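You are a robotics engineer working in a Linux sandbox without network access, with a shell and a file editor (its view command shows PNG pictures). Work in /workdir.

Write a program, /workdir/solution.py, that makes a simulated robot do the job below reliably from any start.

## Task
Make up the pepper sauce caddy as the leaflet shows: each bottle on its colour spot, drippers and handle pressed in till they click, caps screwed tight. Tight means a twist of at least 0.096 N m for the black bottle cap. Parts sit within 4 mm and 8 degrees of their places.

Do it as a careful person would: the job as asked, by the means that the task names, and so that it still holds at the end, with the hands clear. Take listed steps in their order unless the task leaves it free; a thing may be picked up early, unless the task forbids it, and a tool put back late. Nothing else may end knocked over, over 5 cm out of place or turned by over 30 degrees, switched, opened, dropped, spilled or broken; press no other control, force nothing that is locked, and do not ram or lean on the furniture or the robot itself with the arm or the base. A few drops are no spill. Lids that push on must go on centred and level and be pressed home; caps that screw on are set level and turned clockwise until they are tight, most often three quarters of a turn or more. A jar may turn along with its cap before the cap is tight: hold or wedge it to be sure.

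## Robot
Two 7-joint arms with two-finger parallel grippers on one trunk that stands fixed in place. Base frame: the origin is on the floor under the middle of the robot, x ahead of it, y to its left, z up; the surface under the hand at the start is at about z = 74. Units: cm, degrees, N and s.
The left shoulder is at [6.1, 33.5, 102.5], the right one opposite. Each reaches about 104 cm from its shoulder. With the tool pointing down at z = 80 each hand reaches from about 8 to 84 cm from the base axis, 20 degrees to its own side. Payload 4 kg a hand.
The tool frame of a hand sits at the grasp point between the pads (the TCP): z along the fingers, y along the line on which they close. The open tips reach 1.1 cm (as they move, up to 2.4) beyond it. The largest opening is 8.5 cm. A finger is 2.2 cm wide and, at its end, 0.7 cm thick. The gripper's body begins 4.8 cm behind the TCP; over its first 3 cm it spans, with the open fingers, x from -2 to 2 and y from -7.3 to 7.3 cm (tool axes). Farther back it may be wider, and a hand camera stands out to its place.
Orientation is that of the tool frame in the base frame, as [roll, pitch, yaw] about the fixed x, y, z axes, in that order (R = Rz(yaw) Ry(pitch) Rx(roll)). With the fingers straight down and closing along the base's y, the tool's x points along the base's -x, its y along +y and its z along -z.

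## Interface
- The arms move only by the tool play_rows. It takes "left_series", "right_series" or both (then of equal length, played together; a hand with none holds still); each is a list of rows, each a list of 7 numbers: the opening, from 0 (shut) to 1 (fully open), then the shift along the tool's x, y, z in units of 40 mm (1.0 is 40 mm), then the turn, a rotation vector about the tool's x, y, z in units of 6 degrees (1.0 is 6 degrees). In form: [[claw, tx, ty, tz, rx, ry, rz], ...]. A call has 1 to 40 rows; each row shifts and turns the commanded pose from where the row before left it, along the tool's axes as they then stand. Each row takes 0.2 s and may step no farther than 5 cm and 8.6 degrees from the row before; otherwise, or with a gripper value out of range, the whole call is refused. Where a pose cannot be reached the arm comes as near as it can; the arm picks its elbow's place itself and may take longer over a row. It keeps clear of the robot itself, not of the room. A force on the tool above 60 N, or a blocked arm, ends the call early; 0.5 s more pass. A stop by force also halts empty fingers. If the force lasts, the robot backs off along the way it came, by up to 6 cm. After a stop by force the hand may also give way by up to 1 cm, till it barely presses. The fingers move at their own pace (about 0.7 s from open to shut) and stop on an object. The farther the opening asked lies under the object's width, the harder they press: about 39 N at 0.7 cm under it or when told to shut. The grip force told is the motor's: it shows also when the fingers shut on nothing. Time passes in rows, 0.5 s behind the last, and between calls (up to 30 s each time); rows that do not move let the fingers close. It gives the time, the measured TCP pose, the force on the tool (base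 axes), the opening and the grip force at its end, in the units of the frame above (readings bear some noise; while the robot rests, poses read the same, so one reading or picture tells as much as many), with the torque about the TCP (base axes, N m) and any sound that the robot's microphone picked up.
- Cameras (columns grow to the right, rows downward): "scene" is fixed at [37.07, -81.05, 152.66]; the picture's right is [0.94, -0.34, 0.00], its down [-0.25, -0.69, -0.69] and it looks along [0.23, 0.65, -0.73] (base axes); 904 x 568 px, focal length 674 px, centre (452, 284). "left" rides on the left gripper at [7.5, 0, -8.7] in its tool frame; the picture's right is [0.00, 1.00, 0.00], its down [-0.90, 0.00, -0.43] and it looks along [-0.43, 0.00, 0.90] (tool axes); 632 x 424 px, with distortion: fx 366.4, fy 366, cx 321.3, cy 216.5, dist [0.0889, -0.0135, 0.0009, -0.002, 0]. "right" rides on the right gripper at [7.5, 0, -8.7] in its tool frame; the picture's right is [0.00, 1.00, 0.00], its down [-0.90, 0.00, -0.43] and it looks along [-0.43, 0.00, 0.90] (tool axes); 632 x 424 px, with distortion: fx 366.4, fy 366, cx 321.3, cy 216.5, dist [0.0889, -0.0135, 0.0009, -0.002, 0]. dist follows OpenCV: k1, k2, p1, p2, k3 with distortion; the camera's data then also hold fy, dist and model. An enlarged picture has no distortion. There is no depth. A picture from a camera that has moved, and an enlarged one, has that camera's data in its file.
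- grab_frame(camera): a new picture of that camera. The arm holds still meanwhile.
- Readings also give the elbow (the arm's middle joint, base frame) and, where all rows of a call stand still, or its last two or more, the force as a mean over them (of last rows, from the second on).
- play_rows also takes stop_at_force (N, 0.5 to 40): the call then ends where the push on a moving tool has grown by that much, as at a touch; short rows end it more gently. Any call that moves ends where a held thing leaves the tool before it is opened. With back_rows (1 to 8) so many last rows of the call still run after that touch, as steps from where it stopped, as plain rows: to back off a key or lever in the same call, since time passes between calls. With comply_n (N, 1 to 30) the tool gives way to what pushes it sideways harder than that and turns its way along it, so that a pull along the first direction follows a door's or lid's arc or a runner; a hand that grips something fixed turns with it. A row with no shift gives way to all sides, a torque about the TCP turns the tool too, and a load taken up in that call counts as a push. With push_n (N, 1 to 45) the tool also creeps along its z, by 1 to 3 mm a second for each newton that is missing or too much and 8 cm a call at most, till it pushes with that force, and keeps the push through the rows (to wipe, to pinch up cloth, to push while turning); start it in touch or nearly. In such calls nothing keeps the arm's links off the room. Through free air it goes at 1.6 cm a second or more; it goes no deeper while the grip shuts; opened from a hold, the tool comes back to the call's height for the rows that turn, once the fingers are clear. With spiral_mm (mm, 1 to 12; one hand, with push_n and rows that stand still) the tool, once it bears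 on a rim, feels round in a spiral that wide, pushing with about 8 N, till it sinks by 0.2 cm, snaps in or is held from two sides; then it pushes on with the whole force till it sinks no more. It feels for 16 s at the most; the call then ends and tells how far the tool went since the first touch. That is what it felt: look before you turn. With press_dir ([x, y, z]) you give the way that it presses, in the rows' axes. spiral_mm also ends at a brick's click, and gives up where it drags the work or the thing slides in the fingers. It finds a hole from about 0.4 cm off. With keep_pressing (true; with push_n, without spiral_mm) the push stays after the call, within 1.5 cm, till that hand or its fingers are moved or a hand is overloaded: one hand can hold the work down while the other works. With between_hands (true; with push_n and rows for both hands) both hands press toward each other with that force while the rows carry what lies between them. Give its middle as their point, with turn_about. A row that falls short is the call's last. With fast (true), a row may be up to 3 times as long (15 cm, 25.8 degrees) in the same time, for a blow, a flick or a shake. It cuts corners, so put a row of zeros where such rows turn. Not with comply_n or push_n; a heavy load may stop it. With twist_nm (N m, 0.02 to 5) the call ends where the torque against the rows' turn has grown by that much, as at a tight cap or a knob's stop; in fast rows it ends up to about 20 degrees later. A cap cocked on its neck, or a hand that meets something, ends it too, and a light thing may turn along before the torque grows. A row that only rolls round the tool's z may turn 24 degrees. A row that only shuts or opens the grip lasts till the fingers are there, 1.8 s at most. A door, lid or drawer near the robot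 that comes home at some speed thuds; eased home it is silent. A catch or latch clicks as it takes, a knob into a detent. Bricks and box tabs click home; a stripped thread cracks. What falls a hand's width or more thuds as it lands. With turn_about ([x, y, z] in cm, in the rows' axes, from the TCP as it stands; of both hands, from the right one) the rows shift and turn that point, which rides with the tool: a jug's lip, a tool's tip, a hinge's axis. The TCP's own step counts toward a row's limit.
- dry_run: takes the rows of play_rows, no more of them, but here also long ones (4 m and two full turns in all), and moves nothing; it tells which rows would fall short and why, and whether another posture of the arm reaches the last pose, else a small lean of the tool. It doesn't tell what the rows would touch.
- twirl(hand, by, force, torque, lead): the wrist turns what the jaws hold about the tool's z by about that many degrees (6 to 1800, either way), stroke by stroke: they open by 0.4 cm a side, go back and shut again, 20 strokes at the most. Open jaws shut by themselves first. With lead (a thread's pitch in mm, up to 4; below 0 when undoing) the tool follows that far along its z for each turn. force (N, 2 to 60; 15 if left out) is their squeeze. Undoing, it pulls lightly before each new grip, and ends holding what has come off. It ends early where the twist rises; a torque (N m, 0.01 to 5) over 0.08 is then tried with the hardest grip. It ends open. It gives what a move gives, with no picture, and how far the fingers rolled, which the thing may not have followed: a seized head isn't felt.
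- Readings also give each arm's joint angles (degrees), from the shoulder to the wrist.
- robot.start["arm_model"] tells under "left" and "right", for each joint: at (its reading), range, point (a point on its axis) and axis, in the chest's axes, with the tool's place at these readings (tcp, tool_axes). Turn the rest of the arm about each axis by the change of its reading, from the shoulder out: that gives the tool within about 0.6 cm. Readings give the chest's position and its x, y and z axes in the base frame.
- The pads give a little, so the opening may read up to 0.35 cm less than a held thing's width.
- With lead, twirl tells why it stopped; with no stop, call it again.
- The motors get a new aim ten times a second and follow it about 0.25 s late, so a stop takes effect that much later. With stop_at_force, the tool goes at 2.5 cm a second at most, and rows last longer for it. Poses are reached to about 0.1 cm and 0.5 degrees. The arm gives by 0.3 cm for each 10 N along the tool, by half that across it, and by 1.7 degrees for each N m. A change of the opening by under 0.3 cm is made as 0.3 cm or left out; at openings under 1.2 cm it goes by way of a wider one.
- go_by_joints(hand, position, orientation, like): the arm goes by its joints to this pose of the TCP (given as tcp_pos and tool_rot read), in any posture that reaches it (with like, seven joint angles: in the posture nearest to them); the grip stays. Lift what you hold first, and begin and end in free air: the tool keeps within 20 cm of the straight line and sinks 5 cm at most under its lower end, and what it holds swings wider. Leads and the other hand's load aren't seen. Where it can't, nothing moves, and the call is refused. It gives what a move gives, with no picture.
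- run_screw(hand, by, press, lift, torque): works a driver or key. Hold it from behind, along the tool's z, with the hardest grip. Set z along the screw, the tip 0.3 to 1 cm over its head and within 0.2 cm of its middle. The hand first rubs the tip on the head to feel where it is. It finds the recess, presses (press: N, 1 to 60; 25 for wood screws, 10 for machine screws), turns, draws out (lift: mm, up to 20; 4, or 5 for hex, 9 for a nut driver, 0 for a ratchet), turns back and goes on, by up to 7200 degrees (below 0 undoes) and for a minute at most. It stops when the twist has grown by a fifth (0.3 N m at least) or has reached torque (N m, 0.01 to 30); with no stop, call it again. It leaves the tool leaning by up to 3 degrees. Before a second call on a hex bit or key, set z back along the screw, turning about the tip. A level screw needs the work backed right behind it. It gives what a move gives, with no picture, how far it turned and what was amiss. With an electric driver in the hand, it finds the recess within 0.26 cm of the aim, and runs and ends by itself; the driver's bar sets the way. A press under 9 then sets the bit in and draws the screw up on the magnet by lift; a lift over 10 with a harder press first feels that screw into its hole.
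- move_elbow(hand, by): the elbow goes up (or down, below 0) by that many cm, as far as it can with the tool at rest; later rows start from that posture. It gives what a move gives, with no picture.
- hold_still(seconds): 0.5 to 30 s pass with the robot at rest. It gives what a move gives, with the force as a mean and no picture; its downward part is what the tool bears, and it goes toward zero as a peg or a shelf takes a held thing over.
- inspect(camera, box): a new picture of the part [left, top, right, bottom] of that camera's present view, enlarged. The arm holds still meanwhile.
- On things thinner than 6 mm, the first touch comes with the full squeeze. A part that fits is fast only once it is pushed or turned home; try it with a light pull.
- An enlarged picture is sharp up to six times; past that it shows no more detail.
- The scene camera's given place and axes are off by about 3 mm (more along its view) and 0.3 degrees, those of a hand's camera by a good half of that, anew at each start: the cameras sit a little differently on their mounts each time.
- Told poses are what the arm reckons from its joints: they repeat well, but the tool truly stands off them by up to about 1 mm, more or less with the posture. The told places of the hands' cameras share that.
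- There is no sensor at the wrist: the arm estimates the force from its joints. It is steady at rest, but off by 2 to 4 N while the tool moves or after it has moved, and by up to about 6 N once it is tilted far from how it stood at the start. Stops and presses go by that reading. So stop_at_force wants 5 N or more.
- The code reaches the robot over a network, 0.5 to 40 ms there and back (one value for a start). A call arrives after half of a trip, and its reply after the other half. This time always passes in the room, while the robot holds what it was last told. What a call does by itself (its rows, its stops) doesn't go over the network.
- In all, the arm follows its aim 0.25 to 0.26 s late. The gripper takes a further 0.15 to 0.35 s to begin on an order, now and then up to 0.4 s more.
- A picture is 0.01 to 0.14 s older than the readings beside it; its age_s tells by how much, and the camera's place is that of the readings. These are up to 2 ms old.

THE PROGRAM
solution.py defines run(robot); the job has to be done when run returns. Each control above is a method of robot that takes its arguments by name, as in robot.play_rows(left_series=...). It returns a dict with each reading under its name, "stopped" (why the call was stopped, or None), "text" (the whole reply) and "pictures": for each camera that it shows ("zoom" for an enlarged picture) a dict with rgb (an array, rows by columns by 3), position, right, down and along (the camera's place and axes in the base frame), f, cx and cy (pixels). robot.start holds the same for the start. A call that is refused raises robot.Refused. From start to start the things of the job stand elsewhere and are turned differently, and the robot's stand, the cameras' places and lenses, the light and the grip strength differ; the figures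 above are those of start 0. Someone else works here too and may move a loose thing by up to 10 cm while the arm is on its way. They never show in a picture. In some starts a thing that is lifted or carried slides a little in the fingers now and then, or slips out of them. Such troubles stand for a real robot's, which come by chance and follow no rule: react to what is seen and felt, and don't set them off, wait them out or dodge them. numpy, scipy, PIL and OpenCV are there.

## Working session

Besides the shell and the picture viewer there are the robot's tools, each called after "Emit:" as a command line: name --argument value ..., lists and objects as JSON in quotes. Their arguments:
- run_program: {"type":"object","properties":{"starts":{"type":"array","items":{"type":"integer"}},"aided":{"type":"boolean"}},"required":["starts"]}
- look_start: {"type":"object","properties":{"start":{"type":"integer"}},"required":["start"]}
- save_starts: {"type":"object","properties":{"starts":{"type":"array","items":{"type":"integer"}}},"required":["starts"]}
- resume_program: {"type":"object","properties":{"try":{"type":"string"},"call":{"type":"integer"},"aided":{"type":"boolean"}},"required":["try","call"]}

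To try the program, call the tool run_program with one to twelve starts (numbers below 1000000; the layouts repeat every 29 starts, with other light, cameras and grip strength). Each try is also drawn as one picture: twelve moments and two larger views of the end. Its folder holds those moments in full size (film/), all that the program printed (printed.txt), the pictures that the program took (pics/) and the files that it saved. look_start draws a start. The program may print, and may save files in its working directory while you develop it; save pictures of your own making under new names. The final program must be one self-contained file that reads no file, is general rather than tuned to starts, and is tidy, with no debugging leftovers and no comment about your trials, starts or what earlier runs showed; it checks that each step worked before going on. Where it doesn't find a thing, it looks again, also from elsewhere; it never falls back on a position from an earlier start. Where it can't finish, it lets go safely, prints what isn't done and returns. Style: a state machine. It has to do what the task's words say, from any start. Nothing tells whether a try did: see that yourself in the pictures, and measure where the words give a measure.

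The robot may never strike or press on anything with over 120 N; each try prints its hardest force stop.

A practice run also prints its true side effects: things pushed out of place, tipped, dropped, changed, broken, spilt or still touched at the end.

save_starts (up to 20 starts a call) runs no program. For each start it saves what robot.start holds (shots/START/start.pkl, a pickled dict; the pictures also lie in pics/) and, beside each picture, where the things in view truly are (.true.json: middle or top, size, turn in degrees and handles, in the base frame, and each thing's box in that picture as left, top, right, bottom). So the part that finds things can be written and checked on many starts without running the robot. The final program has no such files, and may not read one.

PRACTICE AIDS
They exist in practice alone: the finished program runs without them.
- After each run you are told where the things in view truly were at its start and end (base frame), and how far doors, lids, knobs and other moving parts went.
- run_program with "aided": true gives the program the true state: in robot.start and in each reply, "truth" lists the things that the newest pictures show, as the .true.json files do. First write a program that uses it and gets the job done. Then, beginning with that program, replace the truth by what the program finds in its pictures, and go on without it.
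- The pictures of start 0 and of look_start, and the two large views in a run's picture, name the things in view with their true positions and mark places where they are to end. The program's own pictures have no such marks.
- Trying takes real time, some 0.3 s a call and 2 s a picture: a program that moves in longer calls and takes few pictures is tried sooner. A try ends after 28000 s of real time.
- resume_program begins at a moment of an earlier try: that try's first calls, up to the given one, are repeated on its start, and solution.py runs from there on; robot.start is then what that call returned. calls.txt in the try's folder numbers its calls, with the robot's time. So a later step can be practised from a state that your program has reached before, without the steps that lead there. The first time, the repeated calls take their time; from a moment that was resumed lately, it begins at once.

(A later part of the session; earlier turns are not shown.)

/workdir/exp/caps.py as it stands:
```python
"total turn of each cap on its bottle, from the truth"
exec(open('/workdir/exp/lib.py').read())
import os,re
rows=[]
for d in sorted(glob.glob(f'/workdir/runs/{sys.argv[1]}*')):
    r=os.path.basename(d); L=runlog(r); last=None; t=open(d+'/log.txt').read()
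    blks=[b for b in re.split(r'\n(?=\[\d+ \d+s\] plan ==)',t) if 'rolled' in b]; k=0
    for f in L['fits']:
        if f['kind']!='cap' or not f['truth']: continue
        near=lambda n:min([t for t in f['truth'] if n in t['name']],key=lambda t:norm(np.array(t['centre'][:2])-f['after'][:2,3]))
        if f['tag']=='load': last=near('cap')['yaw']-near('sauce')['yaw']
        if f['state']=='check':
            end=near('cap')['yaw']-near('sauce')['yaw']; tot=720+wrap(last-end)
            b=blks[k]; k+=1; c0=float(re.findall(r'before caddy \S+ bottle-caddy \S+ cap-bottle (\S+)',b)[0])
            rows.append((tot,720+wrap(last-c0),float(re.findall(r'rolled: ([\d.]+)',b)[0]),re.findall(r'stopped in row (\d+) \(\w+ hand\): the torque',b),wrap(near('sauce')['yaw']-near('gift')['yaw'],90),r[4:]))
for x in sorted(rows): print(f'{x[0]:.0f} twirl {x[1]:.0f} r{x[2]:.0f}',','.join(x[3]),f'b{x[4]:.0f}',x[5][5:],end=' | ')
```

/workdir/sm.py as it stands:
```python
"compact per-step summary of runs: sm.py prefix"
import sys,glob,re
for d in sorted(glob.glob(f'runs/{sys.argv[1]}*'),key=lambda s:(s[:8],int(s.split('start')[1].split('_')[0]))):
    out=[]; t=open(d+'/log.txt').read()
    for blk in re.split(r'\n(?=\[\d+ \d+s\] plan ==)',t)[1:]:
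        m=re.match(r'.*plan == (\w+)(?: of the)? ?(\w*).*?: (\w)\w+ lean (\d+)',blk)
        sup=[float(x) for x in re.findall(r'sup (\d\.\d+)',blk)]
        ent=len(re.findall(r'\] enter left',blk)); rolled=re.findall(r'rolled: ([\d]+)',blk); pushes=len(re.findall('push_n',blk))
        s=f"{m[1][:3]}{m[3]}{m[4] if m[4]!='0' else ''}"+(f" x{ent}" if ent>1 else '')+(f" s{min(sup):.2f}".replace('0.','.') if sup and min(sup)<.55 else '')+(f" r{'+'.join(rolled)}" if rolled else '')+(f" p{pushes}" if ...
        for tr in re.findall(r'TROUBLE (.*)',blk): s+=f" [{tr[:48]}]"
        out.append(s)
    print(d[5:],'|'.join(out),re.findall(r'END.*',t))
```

Emit:
run_program --starts '[58,59,62,63,64,65]' --aided true

```text
start 58: the program ran to its end; ended at 913 s after 464 calls; force stops 0; side effects: none; picture: runs/020_start58/film.png
truly, at the start (base frame, cm): gift caddy middle [51.1, -21.5, 76.6], turned -168.0 degrees; long pale divider middle [73.3, 18.0, 76.6], turned -86.0 degrees; short dark divider middle [77.8, 18.3, 76.6], turned -86.0 degrees; red sauce bottle middle [52.6, 28.5, 79.6], turned -19.0 degrees; yellow sauce bottle middle [60.7, 28.6, 79.6], turned 17.0 degrees; green sauce bottle middle [58.2, 16.8, 79.6], turned -74.0 degrees; brown sauce bottle middle [63.6, -2.3, 79.6], turned 6.0 degrees; white dripper middle [79.2, -44.6, 75.0], turned 40.0 degrees; black bottle cap middle [74.2, -26.8, 75.6], turned 90.0 degrees; white dripper middle [65.8, -20.3, 75.0], turned -119.0 degrees; black bottle cap middle [58.2, -40.7, 75.6], turned 31.0 degrees; white dripper middle [76.8, -21.2, 75.0], turned -129.0 degrees; black bottle cap middle [58.8, -47.2, 75.6], turned -39.0 degrees; white dripper middle [59.1, -35.4, 75.0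], turned -75.0 degrees; black bottle cap middle [71.0, -12.3, 75.6], turned 70.0 degrees; caddy handle middle [82.3, 18.6, 82.3], turned -86.0 degrees
truly, at the end (base frame, cm): gift caddy middle [41.1, -10.8, 76.6], turned 155.0 degrees; long pale divider middle [41.1, -10.8, 77.0], turned 155.0 degrees; short dark divider middle [41.0, -10.8, 77.0], turned -115.0 degrees; red sauce bottle middle [44.5, -9.4, 80.4], turned -117.0 degrees; yellow sauce bottle middle [39.8, -7.3, 80.4], turned -26.0 degrees; green sauce bottle middle [42.4, -14.3, 80.4], turned -116.0 degrees; brown sauce bottle middle [37.6, -12.2, 80.4], turned -26.0 degrees; black bottle cap middle [44.5, -9.4, 86.0], turned 117.0 degrees; black bottle cap middle [37.6, -12.2, 86.0], turned 36.0 degrees; black bottle cap middle [39.8, -7.3, 86.0], turned 12.0 degrees; black bottle cap middle [42.4, -14.3, 86.0], turned 65.0 degrees; caddy handle middle [41.1, -10.8, 82.8], turned 155.0 degrees; dripper rack middle [65.0, -37.0, 74.6], turned -90.0 degrees

start 59: the program ran to its end; ended at 1211 s after 599 calls; force stops 0; side effects: none; picture: runs/020_start59/film.png
truly, at the start (base frame, cm): gift caddy middle [53.3, -12.7, 76.6], turned 180.0 degrees; long pale divider middle [63.3, 13.5, 76.6], turned -89.0 degrees; short dark divider middle [67.8, 13.6, 76.6], turned -89.0 degrees; red sauce bottle middle [54.7, 35.0, 79.6], turned -77.0 degrees; yellow sauce bottle middle [80.3, 8.4, 79.6], turned -142.0 degrees; green sauce bottle middle [78.3, 0.8, 79.6], turned -85.0 degrees; brown sauce bottle middle [53.6, 5.7, 79.6], turned -116.0 degrees; white dripper middle [60.2, -52.0, 75.0], turned 72.0 degrees; black bottle cap middle [77.3, -18.2, 75.6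], turned 11.0 degrees; white dripper middle [72.2, -17.0, 75.0], turned 42.0 degrees; black bottle cap middle [54.7, -27.3, 75.6], turned 143.0 degrees; white dripper middle [84.7, -42.4, 75.0], turned -61.0 degrees; black bottle cap middle [67.5, -3.0, 75.6], turned 103.0 degrees; white dripper middle [72.0, -51.5, 75.0], turned -124.0 degrees; black bottle cap middle [78.4, -27.6, 75.6], turned 154.0 degrees; caddy handle middle [72.3, 13.7, 82.3], turned -89.0 degrees
truly, at the end (base frame, cm): gift caddy middle [46.3, -6.2, 76.6], turned 166.0 degrees; long pale divider middle [46.3, -6.2, 77.0], turned -14.0 degrees; short dark divider middle [46.2, -6.2, 77.0], turned -104.0 degrees; red sauce bottle middle [49.5, -4.2, 80.4], turned -105.0 degrees; yellow sauce bottle middle [44.3, -3.1, 80.4], turned -15.0 degrees; green sauce bottle middle [48.2, -9.4, 80.4], turned 165.0 degrees; brown sauce bottle middle [43.1, -8.1, 80.4], turned -105.0 degrees; black bottle cap middle [44.3, -3.1, 86.0], turned 30.0 degrees; black bottle cap middle [43.1, -8.1, 86.0], turned 155.0 degrees; black bottle cap middle [48.2, -9.4, 86.0], turned 123.0 degrees; black bottle cap middle [49.5, -4.2, 86.0], turned -176.0 degrees; caddy handle middle [46.3, -6.2, 82.8], turned 166.0 degrees; dripper rack middle [70.0, -32.0, 74.6], turned -90.0 degrees
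Trouble: the yellow bottle slipped out of the fingers
Trouble: the caddy is not where it was

start 62: the program ran to its end; ended at 869 s after 433 calls; force stops 0; side effects: none; picture: runs/020_start62/film.png
truly, at the start (base frame, cm): gift caddy middle [53.1, 1.9, 76.6], turned -87.0 degrees; long pale divider middle [73.1, 31.4, 76.6], turned -104.0 degrees; short dark divider middle [77.5, 30.3, 76.6], turned -104.0 degrees; red sauce bottle middle [72.9, 15.2, 79.6], turned 12.0 degrees; yellow sauce bottle middle [46.7, 43.5, 79.6], turned 72.0 degrees; green sauce bottle middle [42.6, 23.8, 79.6], turned 12.0 degrees; brown sauce bottle middle [47.8, 32.1, 79.6], turned -72.0 degrees; white dripper middle [70.2, -3.4, 75.0], turned 0.0 degrees; black bottle cap middle [44.2, -11.3, 75.6], turned -117.0 degrees; white dripper middle [73.7, 7.0, 75.0], turned 119.0 degrees; black bottle cap middle [54.2, -11.5, 75.6], turned -21.0 degrees; white dripper middle [59.2, -11.6, 75.0], turned 27.0 degrees; black bottle cap middle [62.9, 6.2, 75.6], turned -107.0 degrees; white dripper middle [75.8, -3.4, 75.0], turned 121.0 degrees; black bottle cap middle [55.8, -33.5, 75.6], turned 36.0 degrees; caddy handle middle [81.8, 29.2, 82.3], turned -104.0 degrees
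truly, at the end (base frame, cm): gift caddy middle [53.1, 1.9, 76.6], turned -99.0 degrees; long pale divider middle [53.2, 1.8, 77.0], turned 81.0 degrees; short dark divider middle [53.1, 1.8, 77.0], turned -9.0 degrees; red sauce bottle middle [50.9, 4.9, 80.4], turned -11.0 degrees; yellow sauce bottle middle [50.2, -0.3, 80.4], turned -10.0 degrees; green sauce bottle middle [56.2, 4.2, 80.4], turned -11.0 degrees; brown sauce bottle middle [55.3, -1.1, 80.4], turned -99.0 degrees; black bottle cap middle [56.2, 4.2, 86.0], turned -111.0 degrees; black bottle cap middle [55.3, -1.1, 86.0], turned -12.0 degrees; black bottle cap middle [50.9, 4.9, 86.0], turned -140.0 degrees; black bottle cap middle [50.2, -0.3, 86.0], turned 65.0 degrees; caddy handle middle [53.1, 1.9, 82.8], turned -99.0 degrees; dripper rack middle [65.0, -22.0, 74.6], turned -90.0 degrees

start 63: the program ran to its end; ended at 909 s after 453 calls; force stops 0; side effects: none; picture: runs/020_start63/film.png
truly, at the start (base frame, cm): gift caddy middle [73.4, -7.3, 76.6], turned -178.0 degrees; long pale divider middle [74.9, 23.2, 76.6], turned -78.0 degrees; short dark divider middle [79.3, 24.1, 76.6], turned -78.0 degrees; red sauce bottle middle [66.7, 8.4, 79.6], turned -124.0 degrees; yellow sauce bottle middle [60.5, 25.6, 79.6], turned -34.0 degrees; green sauce bottle middle [60.3, -1.5, 79.6], turned 13.0 degrees; brown sauce bottle middle [50.0, 6.2, 79.6], turned 170.0 degrees; white dripper middle [53.7, -5.7, 75.0], turned 89.0 degrees; black bottle cap middle [55.9, -26.8, 75.6], turned 10.0 degrees; white dripper middle [63.9, -18.4, 75.0], turned -59.0 degrees; black bottle cap middle [44.5, -38.5, 75.6], turned 124.0 degrees; white dripper middle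 [50.6, -35.4, 75.0], turned 14.0 degrees; black bottle cap middle [69.0, -18.1, 75.6], turned 138.0 degrees; white dripper middle [75.1, -31.3, 75.0], turned 58.0 degrees; black bottle cap middle [78.1, -45.0, 75.6], turned -32.0 degrees; caddy handle middle [83.7, 25.1, 82.3], turned -78.0 degrees
truly, at the end (base frame, cm): gift caddy middle [43.8, -7.8, 76.6], turned 83.0 degrees; long pale divider middle [43.7, -7.8, 77.0], turned -97.0 degrees; short dark divider middle [43.8, -7.7, 77.0], turned -7.0 degrees; red sauce bottle middle [46.1, -10.8, 80.4], turned 172.0 degrees; yellow sauce bottle middle [46.7, -5.5, 80.4], turned -99.0 degrees; green sauce bottle middle [40.8, -10.1, 80.4], turned -8.0 degrees; brown sauce bottle middle [41.5, -4.9, 80.4], turned 172.0 degrees; black bottle cap middle [41.5, -4.9, 86.0], turned 61.0 degrees; black bottle cap middle [46.7, -5.5, 86.0], turned 159.0 degrees; black bottle cap middle [40.8, -10.1, 86.0], turned 159.0 degrees; black bottle cap middle [46.1, -10.7, 86.0], turned 12.0 degrees; caddy handle middle [43.8, -7.8, 82.8], turned -97.0 degrees; dripper rack middle [65.0, -32.0, 74.6], turned -90.0 degrees
Trouble: the short divider has swung in the fingers

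start 64: the program ran to its end; ended at 893 s after 459 calls; force stops 0; side effects: none; picture: runs/020_start64/film.png
truly, at the start (base frame, cm): gift caddy middle [52.5, -10.8, 76.6], turned -177.0 degrees; long pale divider middle [64.5, 27.6, 76.6], turned -118.0 degrees; short dark divider middle [68.4, 25.5, 76.6], turned -118.0 degrees; red sauce bottle middle [50.4, 17.6, 79.6], turned 7.0 degrees; yellow sauce bottle middle [65.4, 3.2, 79.6], turned -70.0 degrees; green sauce bottle middle [87.2, 16.9, 79.6], turned -128.0 degrees; brown sauce bottle middle [51.7, 25.1, 79.6], turned 102.0 degrees; white dripper middle [76.7, -9.9, 75.0], turned 86.0 degrees; black bottle cap middle [56.5, -37.7, 75.6], turned 14.0 degrees; white dripper middle [59.1, -20.5, 75.0], turned 21.0 degrees; black bottle cap middle [60.0, -45.5, 75.6], turned -100.0 degrees; white dripper middle [74.3, -4.9, 75.0], turned 91.0 degrees; black bottle cap middle [66.1, -9.4, 75.6], turned -92.0 degrees; white dripper middle [56.2, -31.2, 75.0], turned -71.0 degrees; black bottle cap middle [43.3, -42.9, 75.6], turned -43.0 degrees; caddy handle middle [72.4, 23.4, 82.3], turned -118.0 degrees
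truly, at the end (base frame, cm): gift caddy middle [45.9, -6.8, 76.6], turned 163.0 degrees; long pale divider middle [45.9, -6.9, 77.0], turned 163.0 degrees; short dark divider middle [45.8, -6.8, 77.0], turned 73.0 degrees; red sauce bottle middle [49.2, -5.1, 80.4], turned -18.0 degrees; yellow sauce bottle middle [44.1, -3.6, 80.4], turned -109.0 degrees; green sauce bottle middle [47.6, -10.2, 80.4], turned -108.0 degrees; brown sauce bottle middle [42.6, -8.7, 80.4], turned 71.0 degrees; black bottle cap middle [47.6, -10.2, 86.0], turned 40.0 degrees; black bottle cap middle [44.1, -3.6, 86.0], turned -64.0 degrees; black bottle cap middle [42.6, -8.7, 86.0], turned -94.0 degrees; black bottle cap middle [49.2, -5.1, 86.0], turned -16.0 degrees; caddy handle middle [45.9, -6.8, 82.8], turned 163.0 degrees; dripper rack middle [65.0, -32.0, 74.6], turned -90.0 degrees; divider rack middle [68.5, 25.4, 75.2], turned -118.0 degrees
Trouble: the caddy is not where it was

start 65: the program ran to its end; ended at 882 s after 438 calls; force stops 0; side effects: none; picture: runs/020_start65/film.png
truly, at the start (base frame, cm): gift caddy middle [48.1, 5.1, 76.6], turned -55.0 degrees; long pale divider middle [53.9, 29.6, 76.6], turned -99.0 degrees; short dark divider middle [58.3, 28.9, 76.6], turned -99.0 degrees; red sauce bottle middle [76.4, 11.2, 79.6], turned -98.0 degrees; yellow sauce bottle middle [81.3, 23.3, 79.6], turned 150.0 degrees; green sauce bottle middle [43.3, 21.4, 79.6], turned 6.0 degrees; brown sauce bottle middle [69.5, -8.5, 79.6], turned -72.0 degrees; white dripper middle [39.4, -33.5, 75.0], turned -119.0 degrees; black bottle cap middle [41.8, -9.7, 75.6], turned -105.0 degrees; white dripper middle [67.5, -23.9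, 75.0], turned -117.0 degrees; black bottle cap middle [73.0, -15.8, 75.6], turned 79.0 degrees; white dripper middle [38.1, -26.4, 75.0], turned -46.0 degrees; black bottle cap middle [62.5, 0.6, 75.6], turned 27.0 degrees; white dripper middle [44.1, -37.5, 75.0], turned 167.0 degrees; black bottle cap middle [70.4, -1.8, 75.6], turned -161.0 degrees; caddy handle middle [62.8, 28.3, 82.3], turned -99.0 degrees
truly, at the end (base frame, cm): gift caddy middle [48.3, 5.3, 76.6], turned -61.0 degrees; long pale divider middle [48.3, 5.3, 77.0], turned 119.0 degrees; short dark divider middle [48.3, 5.2, 77.0], turned -151.0 degrees; red sauce bottle middle [44.8, 6.2, 80.4], turned -62.0 degrees; yellow sauce bottle middle [47.3, 1.5, 80.4], turned 117.0 degrees; green sauce bottle middle [49.3, 8.9, 80.4], turned 29.0 degrees; brown sauce bottle middle [51.9, 4.2, 80.4], turned -63.0 degrees; black bottle cap middle [49.3, 8.9, 86.0], turned -68.0 degrees; black bottle cap middle [47.3, 1.5, 86.0], turned 97.0 degrees; black bottle cap middle [51.9, 4.2, 86.0], turned 48.0 degrees; black bottle cap middle [44.8, 6.2, 86.0], turned -158.0 degrees; caddy handle middle [48.3, 5.3, 82.8], turned 119.0 degrees; divider rack middle [58.3, 28.9, 75.2], turned -98.0 degrees; dripper rack middle [60.0, -27.0, 74.6], turned -90.0 degrees
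```

```bash
cd /workdir; python3 exp/caps.py 020 2>&1 | cut -c1-260; python3 sm.py 020 2>&1 | cut -c1-220 | head -60
```

```text
713 twirl 703 r686  b-2 65 | 715 twirl 704 r709  b-1 64 | 715 twirl 711 r716  b-1 65 | 716 twirl 709 r688  b-2 62 | 717 twirl 709 r699  b-2 62 | 718 twirl 712 r703  b-1 59 | 719 twirl 710 r703  b-2 65 | 719 twirl 712 r700  b-2 58 | 719 twirl 713 r713  b-2 64 |
020_start58 cadl|lonl10 x2|shol|brol12|grel|yell|redl|drir|drir|drir10|drir10|capr r701|capr r693|capr r696|capr s.22 r700|hanl20 s.15 p3 ['END real 2011 left 0']
020_start59 cadl|lonl x2|shol10|brol|grel24|yell24 [the yellow bottle slipped out of the fingers]|yell70|yell67|yell70|yell77|setl45|yell|redl|drir|drir|drir|drir20|capr r706|capr r693|capr10 s.31 r703 [the caddy is not 
020_start62 lonl|shol|brol s.54|grel|yell|redl12|dril10|dril10|dril10|dril20|capl r688|capl r711|capr r699|capr r701|hanl20 s.18 p3 ['END real 1917 left 0']
020_start63 cadl15|lonl10|shol [the short divider has swung in the fingers]|shol10|brol|grel|yell|redl|dril10|drir|drir|drir10|capr r716|capr r713|capr r694|capr10 r706|hanl20 p3 ['END real 1859 left 0']
020_start64 cadl|lonl|shol10|brol|grel24|yell|redl|drir|drir|drir10|drir10|capr r693|capr r709|capr r713|capr s.22 r706 [the caddy is not where it was]|hanl20 p3 ['END real 1840 left 0']
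020_start65 lonl|shol10|bror12|grer|yell12|redl12|dril|drir|drir10|drir10|capr r686|capr r716|capr r703|capr10 r694|hanl20 p3 ['END real 1902 left 0']
```

View /workdir/runs/020_start63/film.png

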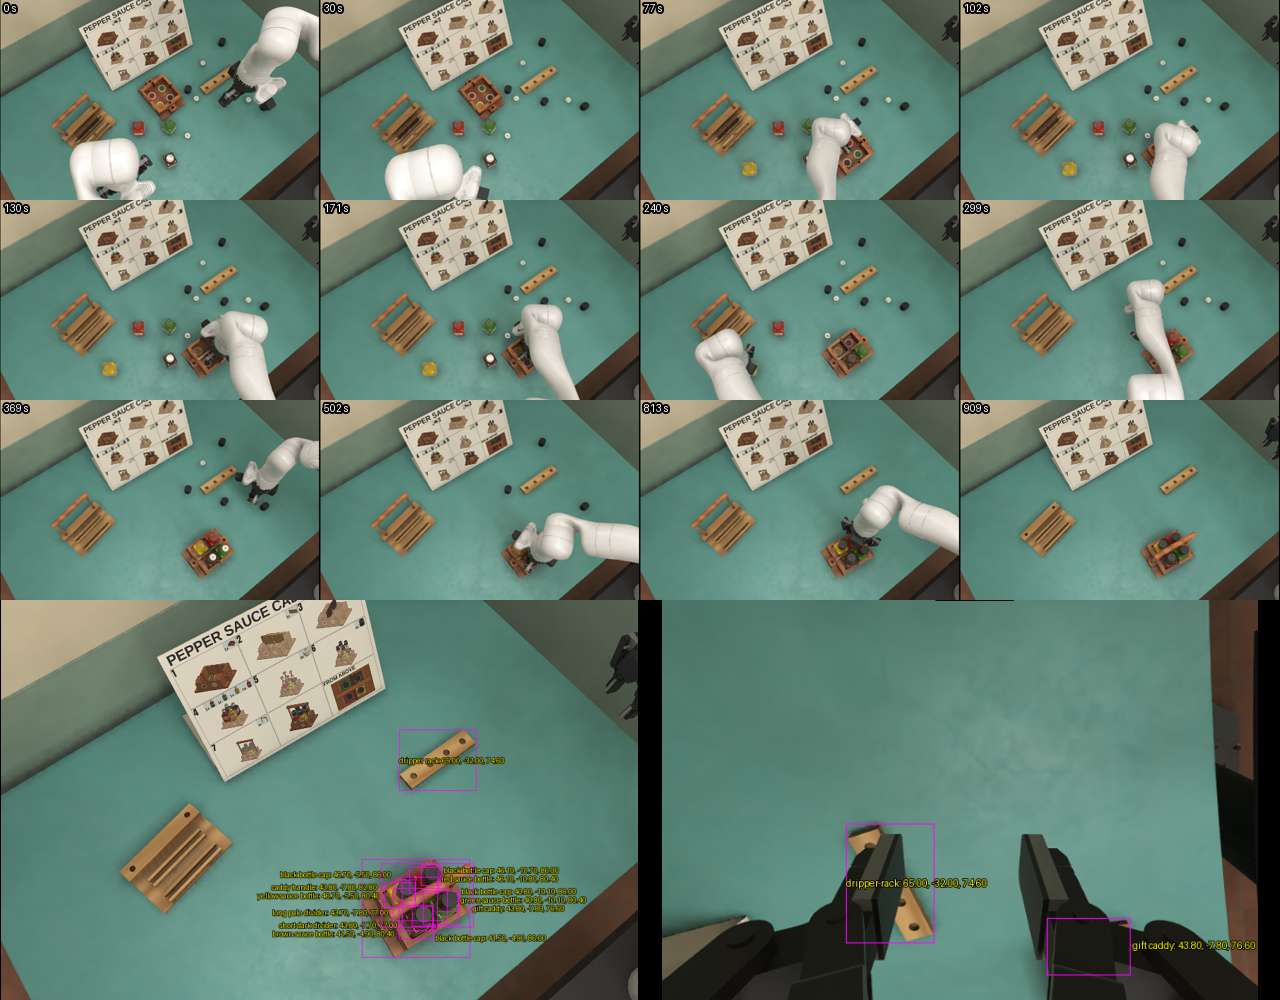

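```bash
cd /workdir && cat exp/caps.py; grep -h "tighten\|before caddy" runs/020_start62/log.txt runs/020_start63/log.txt | cut -c1-200; awk '/== handle/{f=1} f' runs/020_start58/log.txt | cut -c1-230
```

```text
"total turn of each cap on its bottle, from the truth"
exec(open('/workdir/exp/lib.py').read())
import os,re
rows=[]
for d in sorted(glob.glob(f'/workdir/runs/{sys.argv[1]}*')):
    r=os.path.basename(d); L=runlog(r); last=None; t=open(d+'/log.txt').read()
    blks=[b for b in re.split(r'\n(?=\[\d+ \d+s\] plan ==)',t) if 'rolled' in b]; k=0
    for f in L['fits']:
        if f['kind']!='cap' or not f['truth']: continue
        near=lambda n:min([t for t in f['truth'] if n in t['name']],key=lambda t:norm(np.array(t['centre'][:2])-f['after'][:2,3]))
        if f['tag']=='load': last=near('cap')['yaw']-near('sauce')['yaw']
        if f['state']=='check':
            end=near('cap')['yaw']-near('sauce')['yaw']; tot=720+wrap(last-end)
            b=blks[k]; k+=1; c0=float(re.findall(r'before caddy \S+ bottle-caddy \S+ cap-bottle (\S+)',b)[0])
            rows.append((tot,720+wrap(last-c0),float(re.findall(r'rolled: ([\d.]+)',b)[0]),re.findall(r'stopped in row (\d+) \(\w+ hand\): the torque',b),wrap(near('sauce')['yaw']-near('gift')['yaw'],90),r[4:]))
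for x in sorted(rows): print(f'{x[0]:.0f} twirl {x[1]:.0f} r{x[2]:.0f}',','.join(x[3]),f'b{x[4]:.0f}',x[5][5:],end=' | ')
[277 449s] before caddy -87.0 bottle-caddy -4.0 cap-bottle 94.0
[283 457s] tighten caddy -90.0 bottle-caddy -2.0 cap-bottle 87.0 z 86.0 tz [0.03, 0.16, 0.24, 0.44, 0.59, 0.07]
[308 557s] before caddy -90.0 bottle-caddy -4.0 cap-bottle -91.0
[317 569s] tighten caddy -93.0 bottle-caddy -2.0 cap-bottle -100.0 z 86.0 tz [0.15, 0.13, 0.21, 0.18, 0.33, 0.37, 0.67, 0.61, -0.05]
[339 666s] before caddy -93.0 bottle-caddy -5.0 cap-bottle 83.0
[345 674s] tighten caddy -93.0 bottle-caddy -2.0 cap-bottle 75.0 z 86.0 tz [0.04, 0.11, 0.23, 0.32, 0.39, 0.02]
[366 773s] before caddy -93.0 bottle-caddy -4.0 cap-bottle -122.0
[373 783s] tighten caddy -99.0 bottle-caddy -2.0 cap-bottle -129.0 z 86.0 tz [0.14, 0.07, 0.21, 0.08, 0.69, 0.48, 0.0]
[298 502s] before caddy 90.0 bottle-caddy -5.0 cap-bottle -104.0
[304 510s] tighten caddy 90.0 bottle-caddy -2.0 cap-bottle -111.0 z 86.0 tz [-0.04, 0.0, 0.06, 0.42, 0.36, -0.02]
[324 599s] before caddy 90.0 bottle-caddy -5.0 cap-bottle 175.0
[332 610s] tighten caddy 89.0 bottle-caddy -1.0 cap-bottle 167.0 z 86.0 tz [0.0, 0.08, 0.17, 0.21, 0.15, 0.28, 0.29, -0.12]
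[354 709s] before caddy 89.0 bottle-caddy -4.0 cap-bottle -94.0
[361 718s] tighten caddy 83.0 bottle-caddy -1.0 cap-bottle -103.0 z 86.0 tz [-0.1, 0.05, 0.1, 0.12, 0.38, 0.45, -0.06]
[386 814s] before caddy 83.0 bottle-caddy -5.0 cap-bottle -150.0
[395 826s] tighten caddy 83.0 bottle-caddy -1.0 cap-bottle -160.0 z 86.0 tz [0.01, 0.0, 0.14, 0.09, 0.35, 0.26, 0.24, 0.37, -0.11]
[408 836s] plan == handle: left lean 20 at [82.26 18.51]
[413 844s]    #66 see handle sup 0.83 [-0.06  0.09 -0.07 -0.15 -0.   -0.29] true caddy han d[0.06 0.02 0.07] yaw0 tilt0
[418 852s] take w 1.75 g 30.1 F [ 0.2 -0.8  0.6]
[425 859s]    #67 load handle sup 0.69 [-0.11  0.14 -0.19 -0.91  0.    0.02] true caddy han d[ 0.08  0.14 -0.07] yaw0 tilt1
[426 859s]    #68 see caddy sup 0.15 [ 0.09  0.22 -0.01  0.   -0.   -1.09] true gift cadd d[-1.16 -0.9   0.05] yaw-24 tilt0
[427 859s]    #69 see caddy sup 0.56 [ -0.99  -0.67  -0.02   0.    -0.   -24.71] true gift cadd d[-0.07 -0.02  0.06] yaw-0 tilt0
[429 866s]    #70 load handle sup 0.81 [ 0.03  0.03  0.   -0.04  0.17  0.05] true caddy han d[ 0.   -0.04 -0.12] yaw-0 tilt0
[430 866s]    #71 see caddy sup 0.66 [-0.    0.    0.   -0.   -0.   -0.05] true gift cadd d[-0.07 -0.02  0.06] yaw0 tilt0
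[438 873s]    #72 load handle sup 0.81 [-0.01 -0.08 -0.    0.21 -0.11 -0.12] true caddy han d[ 0.   -0.17 -0.05] yaw0 tilt0
[438 873s] enter left [-0.   -0.06  1.81 -0.37 -0.16 -0.33] misses 0
[439 877s] lower left [-0.01 -0.11  0.22 -0.37 -0.06 -0.23] misses 0
[444 885s]      play_rows {'stop_at_force': 8} off [-0.06 -0.09  0.58] F [-0.2 -1.2  3.3] T [ 0.18 -0.16 -0.02] w 0.0 | stopped in row 8 (left hand): the force on the tool changed by as much as was asked; the commanded pose now li
[445 887s]      play_rows {'push_n': 40.0, 'keep_pressing': True} off [ 0.01  0.01 -0.18] F [-5.4  6.7 39.8] T [ 0.49  0.08 -0.09] w 0.0 | None | heard: snap
[451 895s]      play_rows {'push_n': 40.0, 'keep_pressing': True} off [ 0.07 -0.1   0.42] F [-4.7  6.9 39.6] T [ 0.26  0.42 -0.23] w 0.0 | None | 
[456 902s]      play_rows {'stop_at_force': 8} off [ 0.08 -0.04  0.46] F [-0.1 -1.6  2.8] T [ 0.04 -0.05 -0.07] w 0.0 | stopped in row 8 (left hand): the force on the tool changed by as much as was asked; the commanded pose now li
[457 904s]      play_rows {'push_n': 40.0, 'keep_pressing': True} off [ 0.05 -0.03 -0.05] F [-5.9  7.7 40.3] T [ 0.3   0.2  -0.08] w 0.0 | None | 
[462 908s]    #73 see handle sup 0.81 [-0.09  0.01  0.02 -0.12  0.19 -0.2 ] true long pale d[-0.05 -0.07  0.03] yaw0 tilt0
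[464 913s] finish 
[464 913s] END real 2011 left 0
```

```bash
cd /workdir && awk '/== yellow/{f=1} /== red/{f=0} f' runs/020_start59/log.txt | cut -c1-210
```

```text
[140 207s] plan == yellow bottle: left lean 24 at [80.46  8.39]
[145 214s]    #25 see yellow bottle sup 0.89 [-0.15  0.03 -0.03  0.   -0.    0.02] true yellow sa d[-0.03  0.08  0.03] yaw1 tilt0
[149 221s] take w 2.18 g 38.9 F [ 0.  -1.4 -3.3]
[151 223s]      play_rows {} off [34.9  10.92  2.37] F [ 1.  -1.4  0. ] T [0.07 0.1  0.  ] w 1.41 | stopped in row 4 (left hand): the held thing left the tool; the commanded pose is now the measured one | 
[151 223s] TROUBLE the yellow bottle slipped out of the fingers
[165 241s]     locate 0.00 0.26 0.27 0.26 0.14 0.17 0.08 0.18 0.13 0.14 0.18 0.27 0.23 0.11 0.14 0.22 0.25 0.26 0.02 0.27 0.24
[165 241s] search found yellow bottle at [78.63 17.18 75.97] up [ 1.   -0.01  0.01] true yellow sa d[-0.03 -0.08  0.13] tilt90
[165 241s] plan == yellow bottle: left lean 70 at [82.79 13.43]
[169 262s]      play_rows {'stop_at_force': 6} off [ 0.02 -0.02  3.14] F [ 0.1 -2.2  0.4] T [0.28 0.07 0.1 ] w 0.0 | stopped in row 9 (left hand): the force on the tool changed by as much as was asked; the comm
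[170 266s]      play_rows {'push_n': 8.0, 'keep_pressing': True} off [ 0.04 -0.02 -2.03] F [ 0.9 -1.7  1.4] T [ 0.17  0.14 -0.07] w 0.0 | None | 
[184 285s]     locate 0.22 0.19 0.18 0.18 0.22 0.13 0.18 0.06 0.22 0.22 0.14 0.13 0.22 0.18 0.09 0.17 0.22 0.05 0.22 0.20
[184 285s] search found yellow bottle at [80.55 16.79 76.57] up [ 0.72 -0.7   0.01] true yellow sa d[-0.05 -0.09  0.13] tilt90
[184 285s] plan == yellow bottle: left lean 67 at [84.48 12.81]
[188 312s]      play_rows {'stop_at_force': 6} off [-0.05  0.05  2.35] F [ 0.9 -1.  -1. ] T [ 0.12  0.07 -0.01] w 0.0 | stopped in row 12 (left hand): the force on the tool changed by as much as was asked; the 
[189 316s]      play_rows {'push_n': 8.0, 'keep_pressing': True} off [ 0.04 -0.56 -4.49] F [-3.5 -2.1  7.9] T [-0.24  0.18 -0.1 ] w 0.0 | None | 
[204 333s]     locate 0.22 0.30 0.22 0.13 0.12 0.23 0.30 0.23 0.15 0.20 0.21 0.10 0.17 0.07 0.13 0.10 0.30 0.03 0.21 0.30
[204 333s] search found yellow bottle at [78.73 15.1  75.95] up [1.   0.01 0.02] true yellow sa d[-0.03 -0.    0.15] tilt90
[204 333s] plan == yellow bottle: left lean 70 at [82.7  11.15]
[208 357s]      play_rows {'stop_at_force': 6} off [-0.02  0.02  3.16] F [-0.5 -0.2  1.4] T [-0.06  0.03  0.11] w 0.0 | stopped in row 8 (left hand): the force on the tool changed by as much as was asked; the c
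[209 361s]      play_rows {'push_n': 8.0, 'keep_pressing': True} off [-0.08 -0.08 -2.32] F [0.3 0.9 0.7] T [-0.03 -0.03 -0.11] w 0.0 | None | 
[243 425s]     locate 0.05 0.19 0.25 0.19 0.24 0.13 0.19 0.09 0.24 0.09 0.24 0.11 0.10 0.19 0.18 0.20 0.10 0.25 0.05 0.16 0.26
[243 425s] search found yellow bottle at [81.44 16.59 76.08] up [ 0.   -1.   -0.02] true yellow sa d[-0.14  0.01  0.02] tilt90
[243 425s] plan == yellow bottle: left lean 77 at [83.48 11.38]
[247 463s]      play_rows {'stop_at_force': 6} off [ 0.07 -0.01  2.68] F [ 1.4 -0.3 -0.4] T [-0.08  0.22 -0.18] w 0.0 | stopped in row 11 (left hand): the force on the tool changed by as much as was asked; the 
[248 467s]      play_rows {'push_n': 8.0, 'keep_pressing': True} off [ 0.23 -0.63  0.02] F [ 1.  -5.7  7.7] T [-0.1   0.11 -0.01] w 0.0 | None | 
[263 485s]     locate 0.20 0.15 0.24 0.06 0.20 0.20 0.20 0.25 0.23 0.20 0.10 0.11 0.24 0.06 0.12 0.14 0.25 0.07 0.25 0.25
[263 485s] search found yellow bottle at [81.61 19.94 75.93] up [-0. -1. -0.] true yellow sa d[-0.11 -0.04  0.17] tilt90
[263 485s] plan == set down: left lean 45 at [83.76 14.78] -> [51. 18. 74.] up [0. 0. 1.] lean 45
[266 507s]    #26 see yellow bottle sup 0.70 [-0.03 -0.05  0.1   0.02  0.01 -0.23] true yellow sa d[-2.2   5.05 -1.99] yaw0 tilt90
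[270 516s] take w 4.22 g 39.0 F [ 0.9 -0.4 -3.5]
[273 522s]    #27 load yellow bottle sup 0.89 [-0.09  0.04  0.14  0.12 -1.91  0.13] true yellow sa d[-0.04 -0.15 -0.15] yaw0 tilt0
[275 527s]      play_rows {'stop_at_force': 9} off [ 0.01 -0.07  1.26] F [ 1.1 -3.1 -1.3] T [0.38 0.32 0.05] w 4.22 | stopped in row 19 (left hand): the force on the tool changed by as much as was asked; the co
[275 527s] set_down left [ 0.01 -0.02  0.14  0.41  0.   -0.08] misses 0
[278 530s]    #28 see yellow bottle sup 0.71 [-0.01 -0.13 -0.03  0.19 -0.09  0.19] true yellow sa d[0.01 0.03 0.03] yaw-0 tilt0
[278 530s] plan == yellow bottle: left lean 0 at [51. 18.]
[281 533s]    #29 see yellow bottle sup 0.68 [ 0.05 -0.14 -0.02  0.   -0.    0.38] true yellow sa d[-0.05  0.04  0.02] yaw-0 tilt0
[286 541s] take w 2.11 g 39.5 F [-0.9 -0.5 -3.8]
[289 544s]    #30 load yellow bottle sup 0.71 [ 0.02 -0.08 -0.05  0.67 -0.07  0.49] true yellow sa d[-0.05  0.05  0.09] yaw-1 tilt0
[290 544s]    #31 see caddy sup 0.82 [ 0.03 -0.04  0.05  0.   -0.    0.06] true gift cadd d[-0.1   0.05  0.03] yaw0 tilt0
[293 547s]    #32 load yellow bottle sup 0.70 [ 0.01  0.02 -0.05 -0.07 -0.14 -0.29] true yellow sa d[-0.03  0.05 -0.02] yaw-0 tilt0
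[294 547s]    #33 see caddy sup 0.80 [-0.02 -0.    0.01  0.   -0.    0.03] true gift cadd d[-0.08  0.05  0.02] yaw0 tilt0
[301 554s] enter left [-0.03 -0.01  3.6  -0.15  0.19 -0.03] misses 0
[302 559s] lower left [-0.05 -0.14  0.01 -0.03  0.12 -0.03] misses 0
[305 562s]    #34 see yellow bottle sup 0.72 [-0.04 -0.11  0.02  0.08 -0.3  -0.45] true yellow sa d[-0.14  0.06  0.01] yaw-0 tilt0
```

```bash
cd /workdir && cat exp/tq.py | cut -c1-200; python3 exp/caps.py 016 2>&1 | cut -c1-1200; echo; python3 exp/caps.py 020; echo; cat runs/018_start11/log.txt | cut -c1-200 | head -60
```

```text
def run(robot):
    side="right"
    def tell(tag,r):
        T=robot.grab_frame(camera=side)["truth"]; p=np.array(r[side+"_tcp_pos"])
        g=lambda n:min([t for t in T if n in t["name"]] or [dict(yaw=0,centre=[0,0,0])],key=lambda t:norm(np.array(t["centre"])-p))
        snd=[l for l in r["text"].split("\n") if l.startswith(("heard","fingers"))]
        print(tag,r[side+"_tool_rot"][2],"z%.2f"%p[2],"w",r[side+"_gripper_width"],"g",r[side+"_grasp_force"],"Tz",r[side+"_ft_torque"][2],"cad",g("gift")["yaw"],"b",wrap(g("sauce")["yaw"]-g("gift")["
    tell("start",robot.start)
    o=2.2/8.5; S=[[o,0,0,0,0,0,0]]; R=lambda n,d=1:[[o,0,0,0,0,0,d/6]]*n
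    P=lambda rows,**k:robot.play_rows(**{side+"_series":rows},**k)
    o=0; S=[[o,0,0,0,0,0,0]]
    tell("shut",P(S)); tell("still",P(S*3))
    for i in range(8): tell("+4",P(R(2,2)+S*3))
    tell("back",P(R(3,-2)+S*3))
    tell("hard",robot.twirl(hand=side,by=60,force=60,torque=0.5))
711 twirl 711 r702  b-2 11 | 714 twirl 708 r702  b0 3 | 714 twirl 711 r699  b-2 13 | 715 twirl 705 r705  b-4 3 | 718 twirl 704 r672  b-3 11 | 718 twirl 708 r703  b-1 3 | 719 twirl 712 r689  b-3 2 | 720 twirl 710 r689  b-2 14 | 720 twirl 710 r712  b-3 2 | 720 twirl 712 r697  b-2 8 | 720 twirl 713 r695  b-2 2 | 720 twirl 713 r699  b-4 2 | 720 twirl 713 r706  b-2 11 | 720 twirl 714 r720  b-1 8 | 720 twirl 715 r693  b-4 14 | 720 twirl 716 r704  b-1 13 | 721 twirl 710 r695  b-1 11 | 721 twirl 710 r702  b-2 13 | 721 twirl 711 r682  b-2 8 | 721 twirl 712 r699  b-4 14 | 721 twirl 714 r703  b0 8 | 723 twirl 716 r692  b-4 14 | 723 twirl 717 r690  b-2 13 | 723 twirl 717 r699  b-3 3 | 

713 twirl 703 r686  b-2 65 | 715 twirl 704 r709  b-1 64 | 715 twirl 711 r716  b-1 65 | 716 twirl 709 r688  b-2 62 | 717 twirl 709 r699  b-2 62 | 718 twirl 712 r703  b-1 59 | 719 twirl 710 r703  b-2 65 | 719 twirl 712 r700  b-2 58 | 719 twirl 713 r713  b-2 64 | 720 twirl 709 r693  b-2 64 | 720 twirl 711 r693  b-1 58 | 720 twirl 711 r694  b-1 63 | 720 twirl 711 r711  b-2 62 | 720 twirl 712 r694  b-1 65 | 720 twirl 712 r713  b-1 63 | 720 twirl 713 r701  b-2 62 | 720 twirl 714 r696  b-2 58 | 721 twirl 711 r702  b-1 59 | 721 twirl 711 r706  b-1 63 | 721 twirl 712 r701  b-1 58 | 721 twirl 713 r706  b-1 64 | 721 twirl 714 r716  b-2 63 | 722 twirl 716 r693  b-1 59 | 722 twirl 716 r706  b-1 59 | cat: runs/018_start11/log.txt: No such file or directory
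```

```bash
cd /workdir && for r in 012_start3 013_start3 017_start11 018_start11; do echo $r; cut -c1-150 runs/$r/printed.txt | head -24; done
```

```text
012_start3
start [54.26, 2.2, 93.21] [-1.5, 1.4, 1.2] ["left joints allow a turn about the tool's z of: [240.0, -160.0]", "stopped in row 8 (left hand): the forc
push [54.24, 2.19, 93.06] [-11.9, 6.7, 41.6] ["left joints allow a turn about the tool's z of: [250.0, -170.0]", 'heard: snap']
up1.68 [54.28, 2.18, 93.08] [-6.1, 2.5, 18.8] ["left joints allow a turn about the tool's z of: [250.0, -160.0]"]
up1.68 [54.24, 2.23, 93.58] [-1.0, 0.2, -2.4] ["left joints allow a turn about the tool's z of: [240.0, -160.0]"]
up1.68 [54.22, 2.24, 95.32] [-2.8, -2.4, -2.3] ["left joints allow a turn about the tool's z of: [240.0, -160.0]"]
013_start3
start y-81.1 z87.90 Fz -0.1 Tz -0.05 cad -175.0 b -5.0 c -35.0 the twist at the wrist rose to the torque asked fo fingers rolled: 692.0
shut y-81.1 z87.90 Fz -0.1 Tz -0.06 cad -175.0 b -5.0 c -36.0 
back y-74.9 z87.90 Fz -2.0 Tz -0.09 cad -175.0 b 1.0 c -35.0 
push y-74.9 z87.89 Fz 19.3 Tz -0.11 cad -175.0 b 1.0 c -35.0 
+3 y-77.6 z87.88 Fz 19.1 Tz 0.0 cad -175.0 b -1.0 c -36.0 
+3 y-80.7 z87.89 Fz 19.7 Tz 0.06 cad -175.0 b -2.0 c -38.0 
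+3 y-83.3 z87.89 Fz 19.4 Tz 0.1 cad -175.0 b -2.0 c -41.0 
+3 y-86.4 z87.88 Fz 20.6 Tz 0.13 cad -175.0 b -3.0 c -43.0 
+3 y-89.1 z87.88 Fz 20.3 Tz 0.22 cad -175.0 b -3.0 c -45.0 
+3 y-92.2 z87.85 Fz 19.9 Tz 0.32 cad -175.0 b -5.0 c -45.0 
+3 y-95.0 z87.82 Fz 19.9 Tz 0.29 cad -175.0 b -7.0 c -45.0 
+3 y-98.4 z87.72 Fz 19.7 Tz 0.27 cad -175.0 b -8.0 c -45.0 
+3 y-101.6 z87.57 Fz 19.7 Tz 0.11 cad -175.0 b -8.0 c -45.0 
+3 y-104.5 z87.37 Fz 20.0 Tz 0.15 cad -175.0 b -8.0 c -45.0 
up y-104.5 z87.37 Fz 3.7 Tz 0.19 cad -175.0 b -8.0 c -45.0 
back y-99.0 z87.39 Fz 2.9 Tz -0.07 cad -175.0 b -2.0 c -45.0 
back y-95.1 z87.39 Fz 3.6 Tz -0.1 cad -175.0 b 1.0 c -45.0 
hard y-154.8 z87.41 Fz -1.3 Tz -0.02 cad 157.0 b -8.0 c -45.0  fingers rolled: 60.0
017_start11
start [-179.0, 0.1, 14.0] z87.90 w 4.44 g 0.0 F [-0.6, 1.2, 0.5] Tz 0.02 cad -18.0 b -5.0 c -178.0 the twist at the wrist rose to fingers rolled: 706.
shut [-179.1, 0.0, 14.0] z87.91 w 2.96 g 22.0 F [-0.4, 1.1, 0.5] Tz 0.04 cad -18.0 b -5.0 c -178.0 
push [-179.2, -0.4, 14.1] z87.25 w 2.92 g 22.6 F [-2.9, -2.4, 16.1] Tz 0.15 cad -18.0 b -5.0 c -179.0 
+3 [-179.3, -0.2, 11.3] z86.71 w 2.96 g 22.7 F [-1.6, -1.9, 17.4] Tz 0.3 cad -18.0 b -5.0 c -179.0 
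+3 [-179.1, -0.3, 8.1] z86.22 w 2.96 g 22.1 F [-2.0, -1.0, 17.0] Tz 0.18 cad -18.0 b -5.0 c -179.0 
+3 [-179.3, -0.3, 5.1] z85.58 w 2.92 g 21.5 F [-0.3, -1.1, 15.9] Tz 0.14 cad -18.0 b -5.0 c -179.0 
+3 [-179.4, -0.4, 2.4] z85.52 w 2.92 g 20.6 F [-0.1, -2.7, 19.9] Tz 0.13 cad -18.0 b -6.0 c -178.0 
+3 [-179.3, -0.7, -0.4] z85.51 w 2.92 g 21.1 F [-2.0, -4.1, 19.6] Tz 0.28 cad -18.0 b -7.0 c -178.0 
+3 [-179.1, -0.5, -3.2] z85.52 w 2.88 g 20.6 F [-1.9, -3.8, 20.2] Tz 0.3 cad -18.0 b -7.0 c -179.0 
+3 [-179.0, -1.0, -6.5] z85.52 w 2.88 g 20.0 F [-0.8, -3.8, 19.6] Tz 0.32 cad -18.0 b -8.0 c -178.0 
+3 [-179.0, -1.1, -9.2] z85.51 w 2.88 g 19.6 F [-1.8, -4.7, 20.1] Tz 0.37 cad -18.0 b -8.0 c -179.0 
+3 [-178.8, -0.9, -12.0] z85.52 w 2.88 g 19.4 F [-1.5, -2.9, 20.4] Tz 0.43 cad -18.0 b -8.0 c -179.0 
up [-179.2, -0.3, -12.6] z85.57 w 2.84 g 19.0 F [3.9, 0.5, 2.6] Tz 0.26 cad -18.0 b -8.0 c -179.0 
back [-178.9, -0.1, -6.8] z85.55 w 2.84 g 21.9 F [1.6, 1.1, 2.6] Tz -0.08 cad -18.0 b -2.0 c -179.0 
+12 [-179.6, 0.2, -18.2] z85.55 w 2.88 g 21.8 F [3.2, -0.3, 2.8] Tz 0.28 cad -19.0 b -8.0 c 177.0 
+12 [-179.7, 0.4, -30.3] z85.54 w 2.92 g 23.5 F [1.1, -1.0, 3.3] Tz 0.28 cad -19.0 b -8.0 c 175.0 
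018_start11
start 14.0 z87.90 w 4.44 g 0.0 Tz 0.02 cad -18.0 b -5.0 c -178.0 the twist at the wrist rose to fingers rolled: 706.0
shut 14.0 z87.91 w 2.96 g 36.8 Tz 0.05 cad -18.0 b -5.0 c -178.0 
still 14.0 z87.91 w 2.96 g 37.0 Tz 0.04 cad -18.0 b -5.0 c -178.0 
+4 10.4 z87.90 w 2.96 g 36.9 Tz 0.14 cad -18.0 b -8.0 c -179.0 
+4 6.5 z87.90 w 2.96 g 36.6 Tz 0.22 cad -18.0 b -8.0 c 177.0 
+4 2.7 z87.90 w 2.96 g 36.7 Tz 0.38 cad -18.0 b -9.0 c 175.0 
+4 -1.0 z87.90 w 2.96 g 37.0 Tz 0.38 cad -18.0 b -9.0 c 175.0 
+4 -5.5 z87.90 w 2.96 g 36.5 Tz 0.27 cad -18.0 b -9.0 c 176.0 
+4 -9.5 z87.90 w 2.92 g 37.1 Tz 0.14 cad -18.0 b -9.0 c 176.0 
+4 -13.2 z87.90 w 2.88 g 36.1 Tz 0.13 cad -18.0 b -8.0 c 175.0 
+4 -16.8 z87.90 w 2.84 g 36.7 Tz 0.4 cad -18.0 b -9.0 c 175.0 
back -11.9 z87.90 w 2.84 g 36.6 Tz 0.05 cad -18.0 b -4.0 c 175.0 
hard -28.7 z87.92 w 4.36 g 0.1 Tz -0.12 cad -32.0 b -5.0 c 175.0 the twist at the wrist rose to fingers rolled: 8.0
```

```bash
cd /workdir && for s in 58 59 64 65; do grep -h "tighten\|before caddy" runs/020_start$s/log.txt | sed 's/^\[[0-9 s]*\] //; s/bottle-caddy/b/; s/cap-bottle/c/; s/ z 86.0//' | paste - - | cut -c1-170; done
```

```text
before caddy 180.0 b -4.0 c 71.0	tighten caddy 176.0 b -1.0 c 62.0 tz [0.08, 0.05, 0.12, 0.06, 0.09, 0.13, 0.19, 0.4, 0.5, -0.08]
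before caddy 176.0 b -5.0 c -171.0	tighten caddy 176.0 b -1.0 c -180.0 tz [-0.11, 0.15, 0.17, 0.14, 0.26, -0.02]
before caddy 176.0 b -3.0 c 45.0	tighten caddy 157.0 b -2.0 c 39.0 tz [0.11, 0.06, 0.19, 0.32, 0.33, 0.48, 0.37, 0.36, 0.45, 0.0]
before caddy 157.0 b -4.0 c -119.0	tighten caddy 155.0 b -2.0 c -126.0 tz [-0.02, 0.1, 0.14, 0.25, 0.52, 0.08]
before caddy 180.0 b -5.0 c -94.0	tighten caddy 174.0 b -1.0 c -100.0 tz [0.02, 0.28, 0.21, 0.52, 0.46, 0.08]
before caddy 174.0 b -4.0 c -36.0	tighten caddy 170.0 b -1.0 c -42.0 tz [0.12, 0.21, 0.37, 0.51, 0.43, 0.1]
before caddy 170.0 b -4.0 c 51.0	tighten caddy 169.0 b -1.0 c 45.0 tz [0.06, 0.37, 0.23, 0.62, 0.18]
before caddy 169.0 b -5.0 c -61.0	tighten caddy 166.0 b -1.0 c -71.0 tz [0.17, 0.26, 0.2, 0.04, 0.37, 0.23, 0.65, 0.52, -0.05]
before caddy 180.0 b -6.0 c -155.0	tighten caddy 171.0 b -2.0 c -166.0 tz [0.06, 0.32, 0.22, 0.13, 0.44, 0.3, 0.72, 0.0]
before caddy 171.0 b -6.0 c 159.0	tighten caddy 171.0 b -1.0 c 148.0 tz [-0.1, 0.08, 0.08, 0.19, 0.35, -0.16]
before caddy 171.0 b -4.0 c 51.0	tighten caddy 163.0 b -2.0 c 45.0 tz [0.12, -0.02, 0.2, 0.33, 0.28, 0.4, 0.29, 0.51, 0.15]
before caddy 163.0 b -4.0 c 9.0	tighten caddy 163.0 b -1.0 c 2.0 tz [0.11, 0.1, 0.24, 0.37, 0.41, 0.45, 0.17]
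before caddy -55.0 b -5.0 c 120.0	tighten caddy -59.0 b -2.0 c 110.0 tz [0.07, 0.19, 0.11, 0.31, 0.67, 0.55, -0.01]
before caddy -59.0 b -5.0 c -92.0	tighten caddy -59.0 b -1.0 c -97.0 tz [-0.05, 0.24, 0.25, 0.19]
before caddy -59.0 b -5.0 c -11.0	tighten caddy -61.0 b -2.0 c -20.0 tz [0.26, 0.08, 0.27, 0.17, 0.13, 0.54, 0.67, -0.09]
before caddy -61.0 b -5.0 c -88.0	tighten caddy -61.0 b -1.0 c -96.0 tz [0.09, 0.27, 0.22, 0.39, 0.26, 0.42, 0.14]
```

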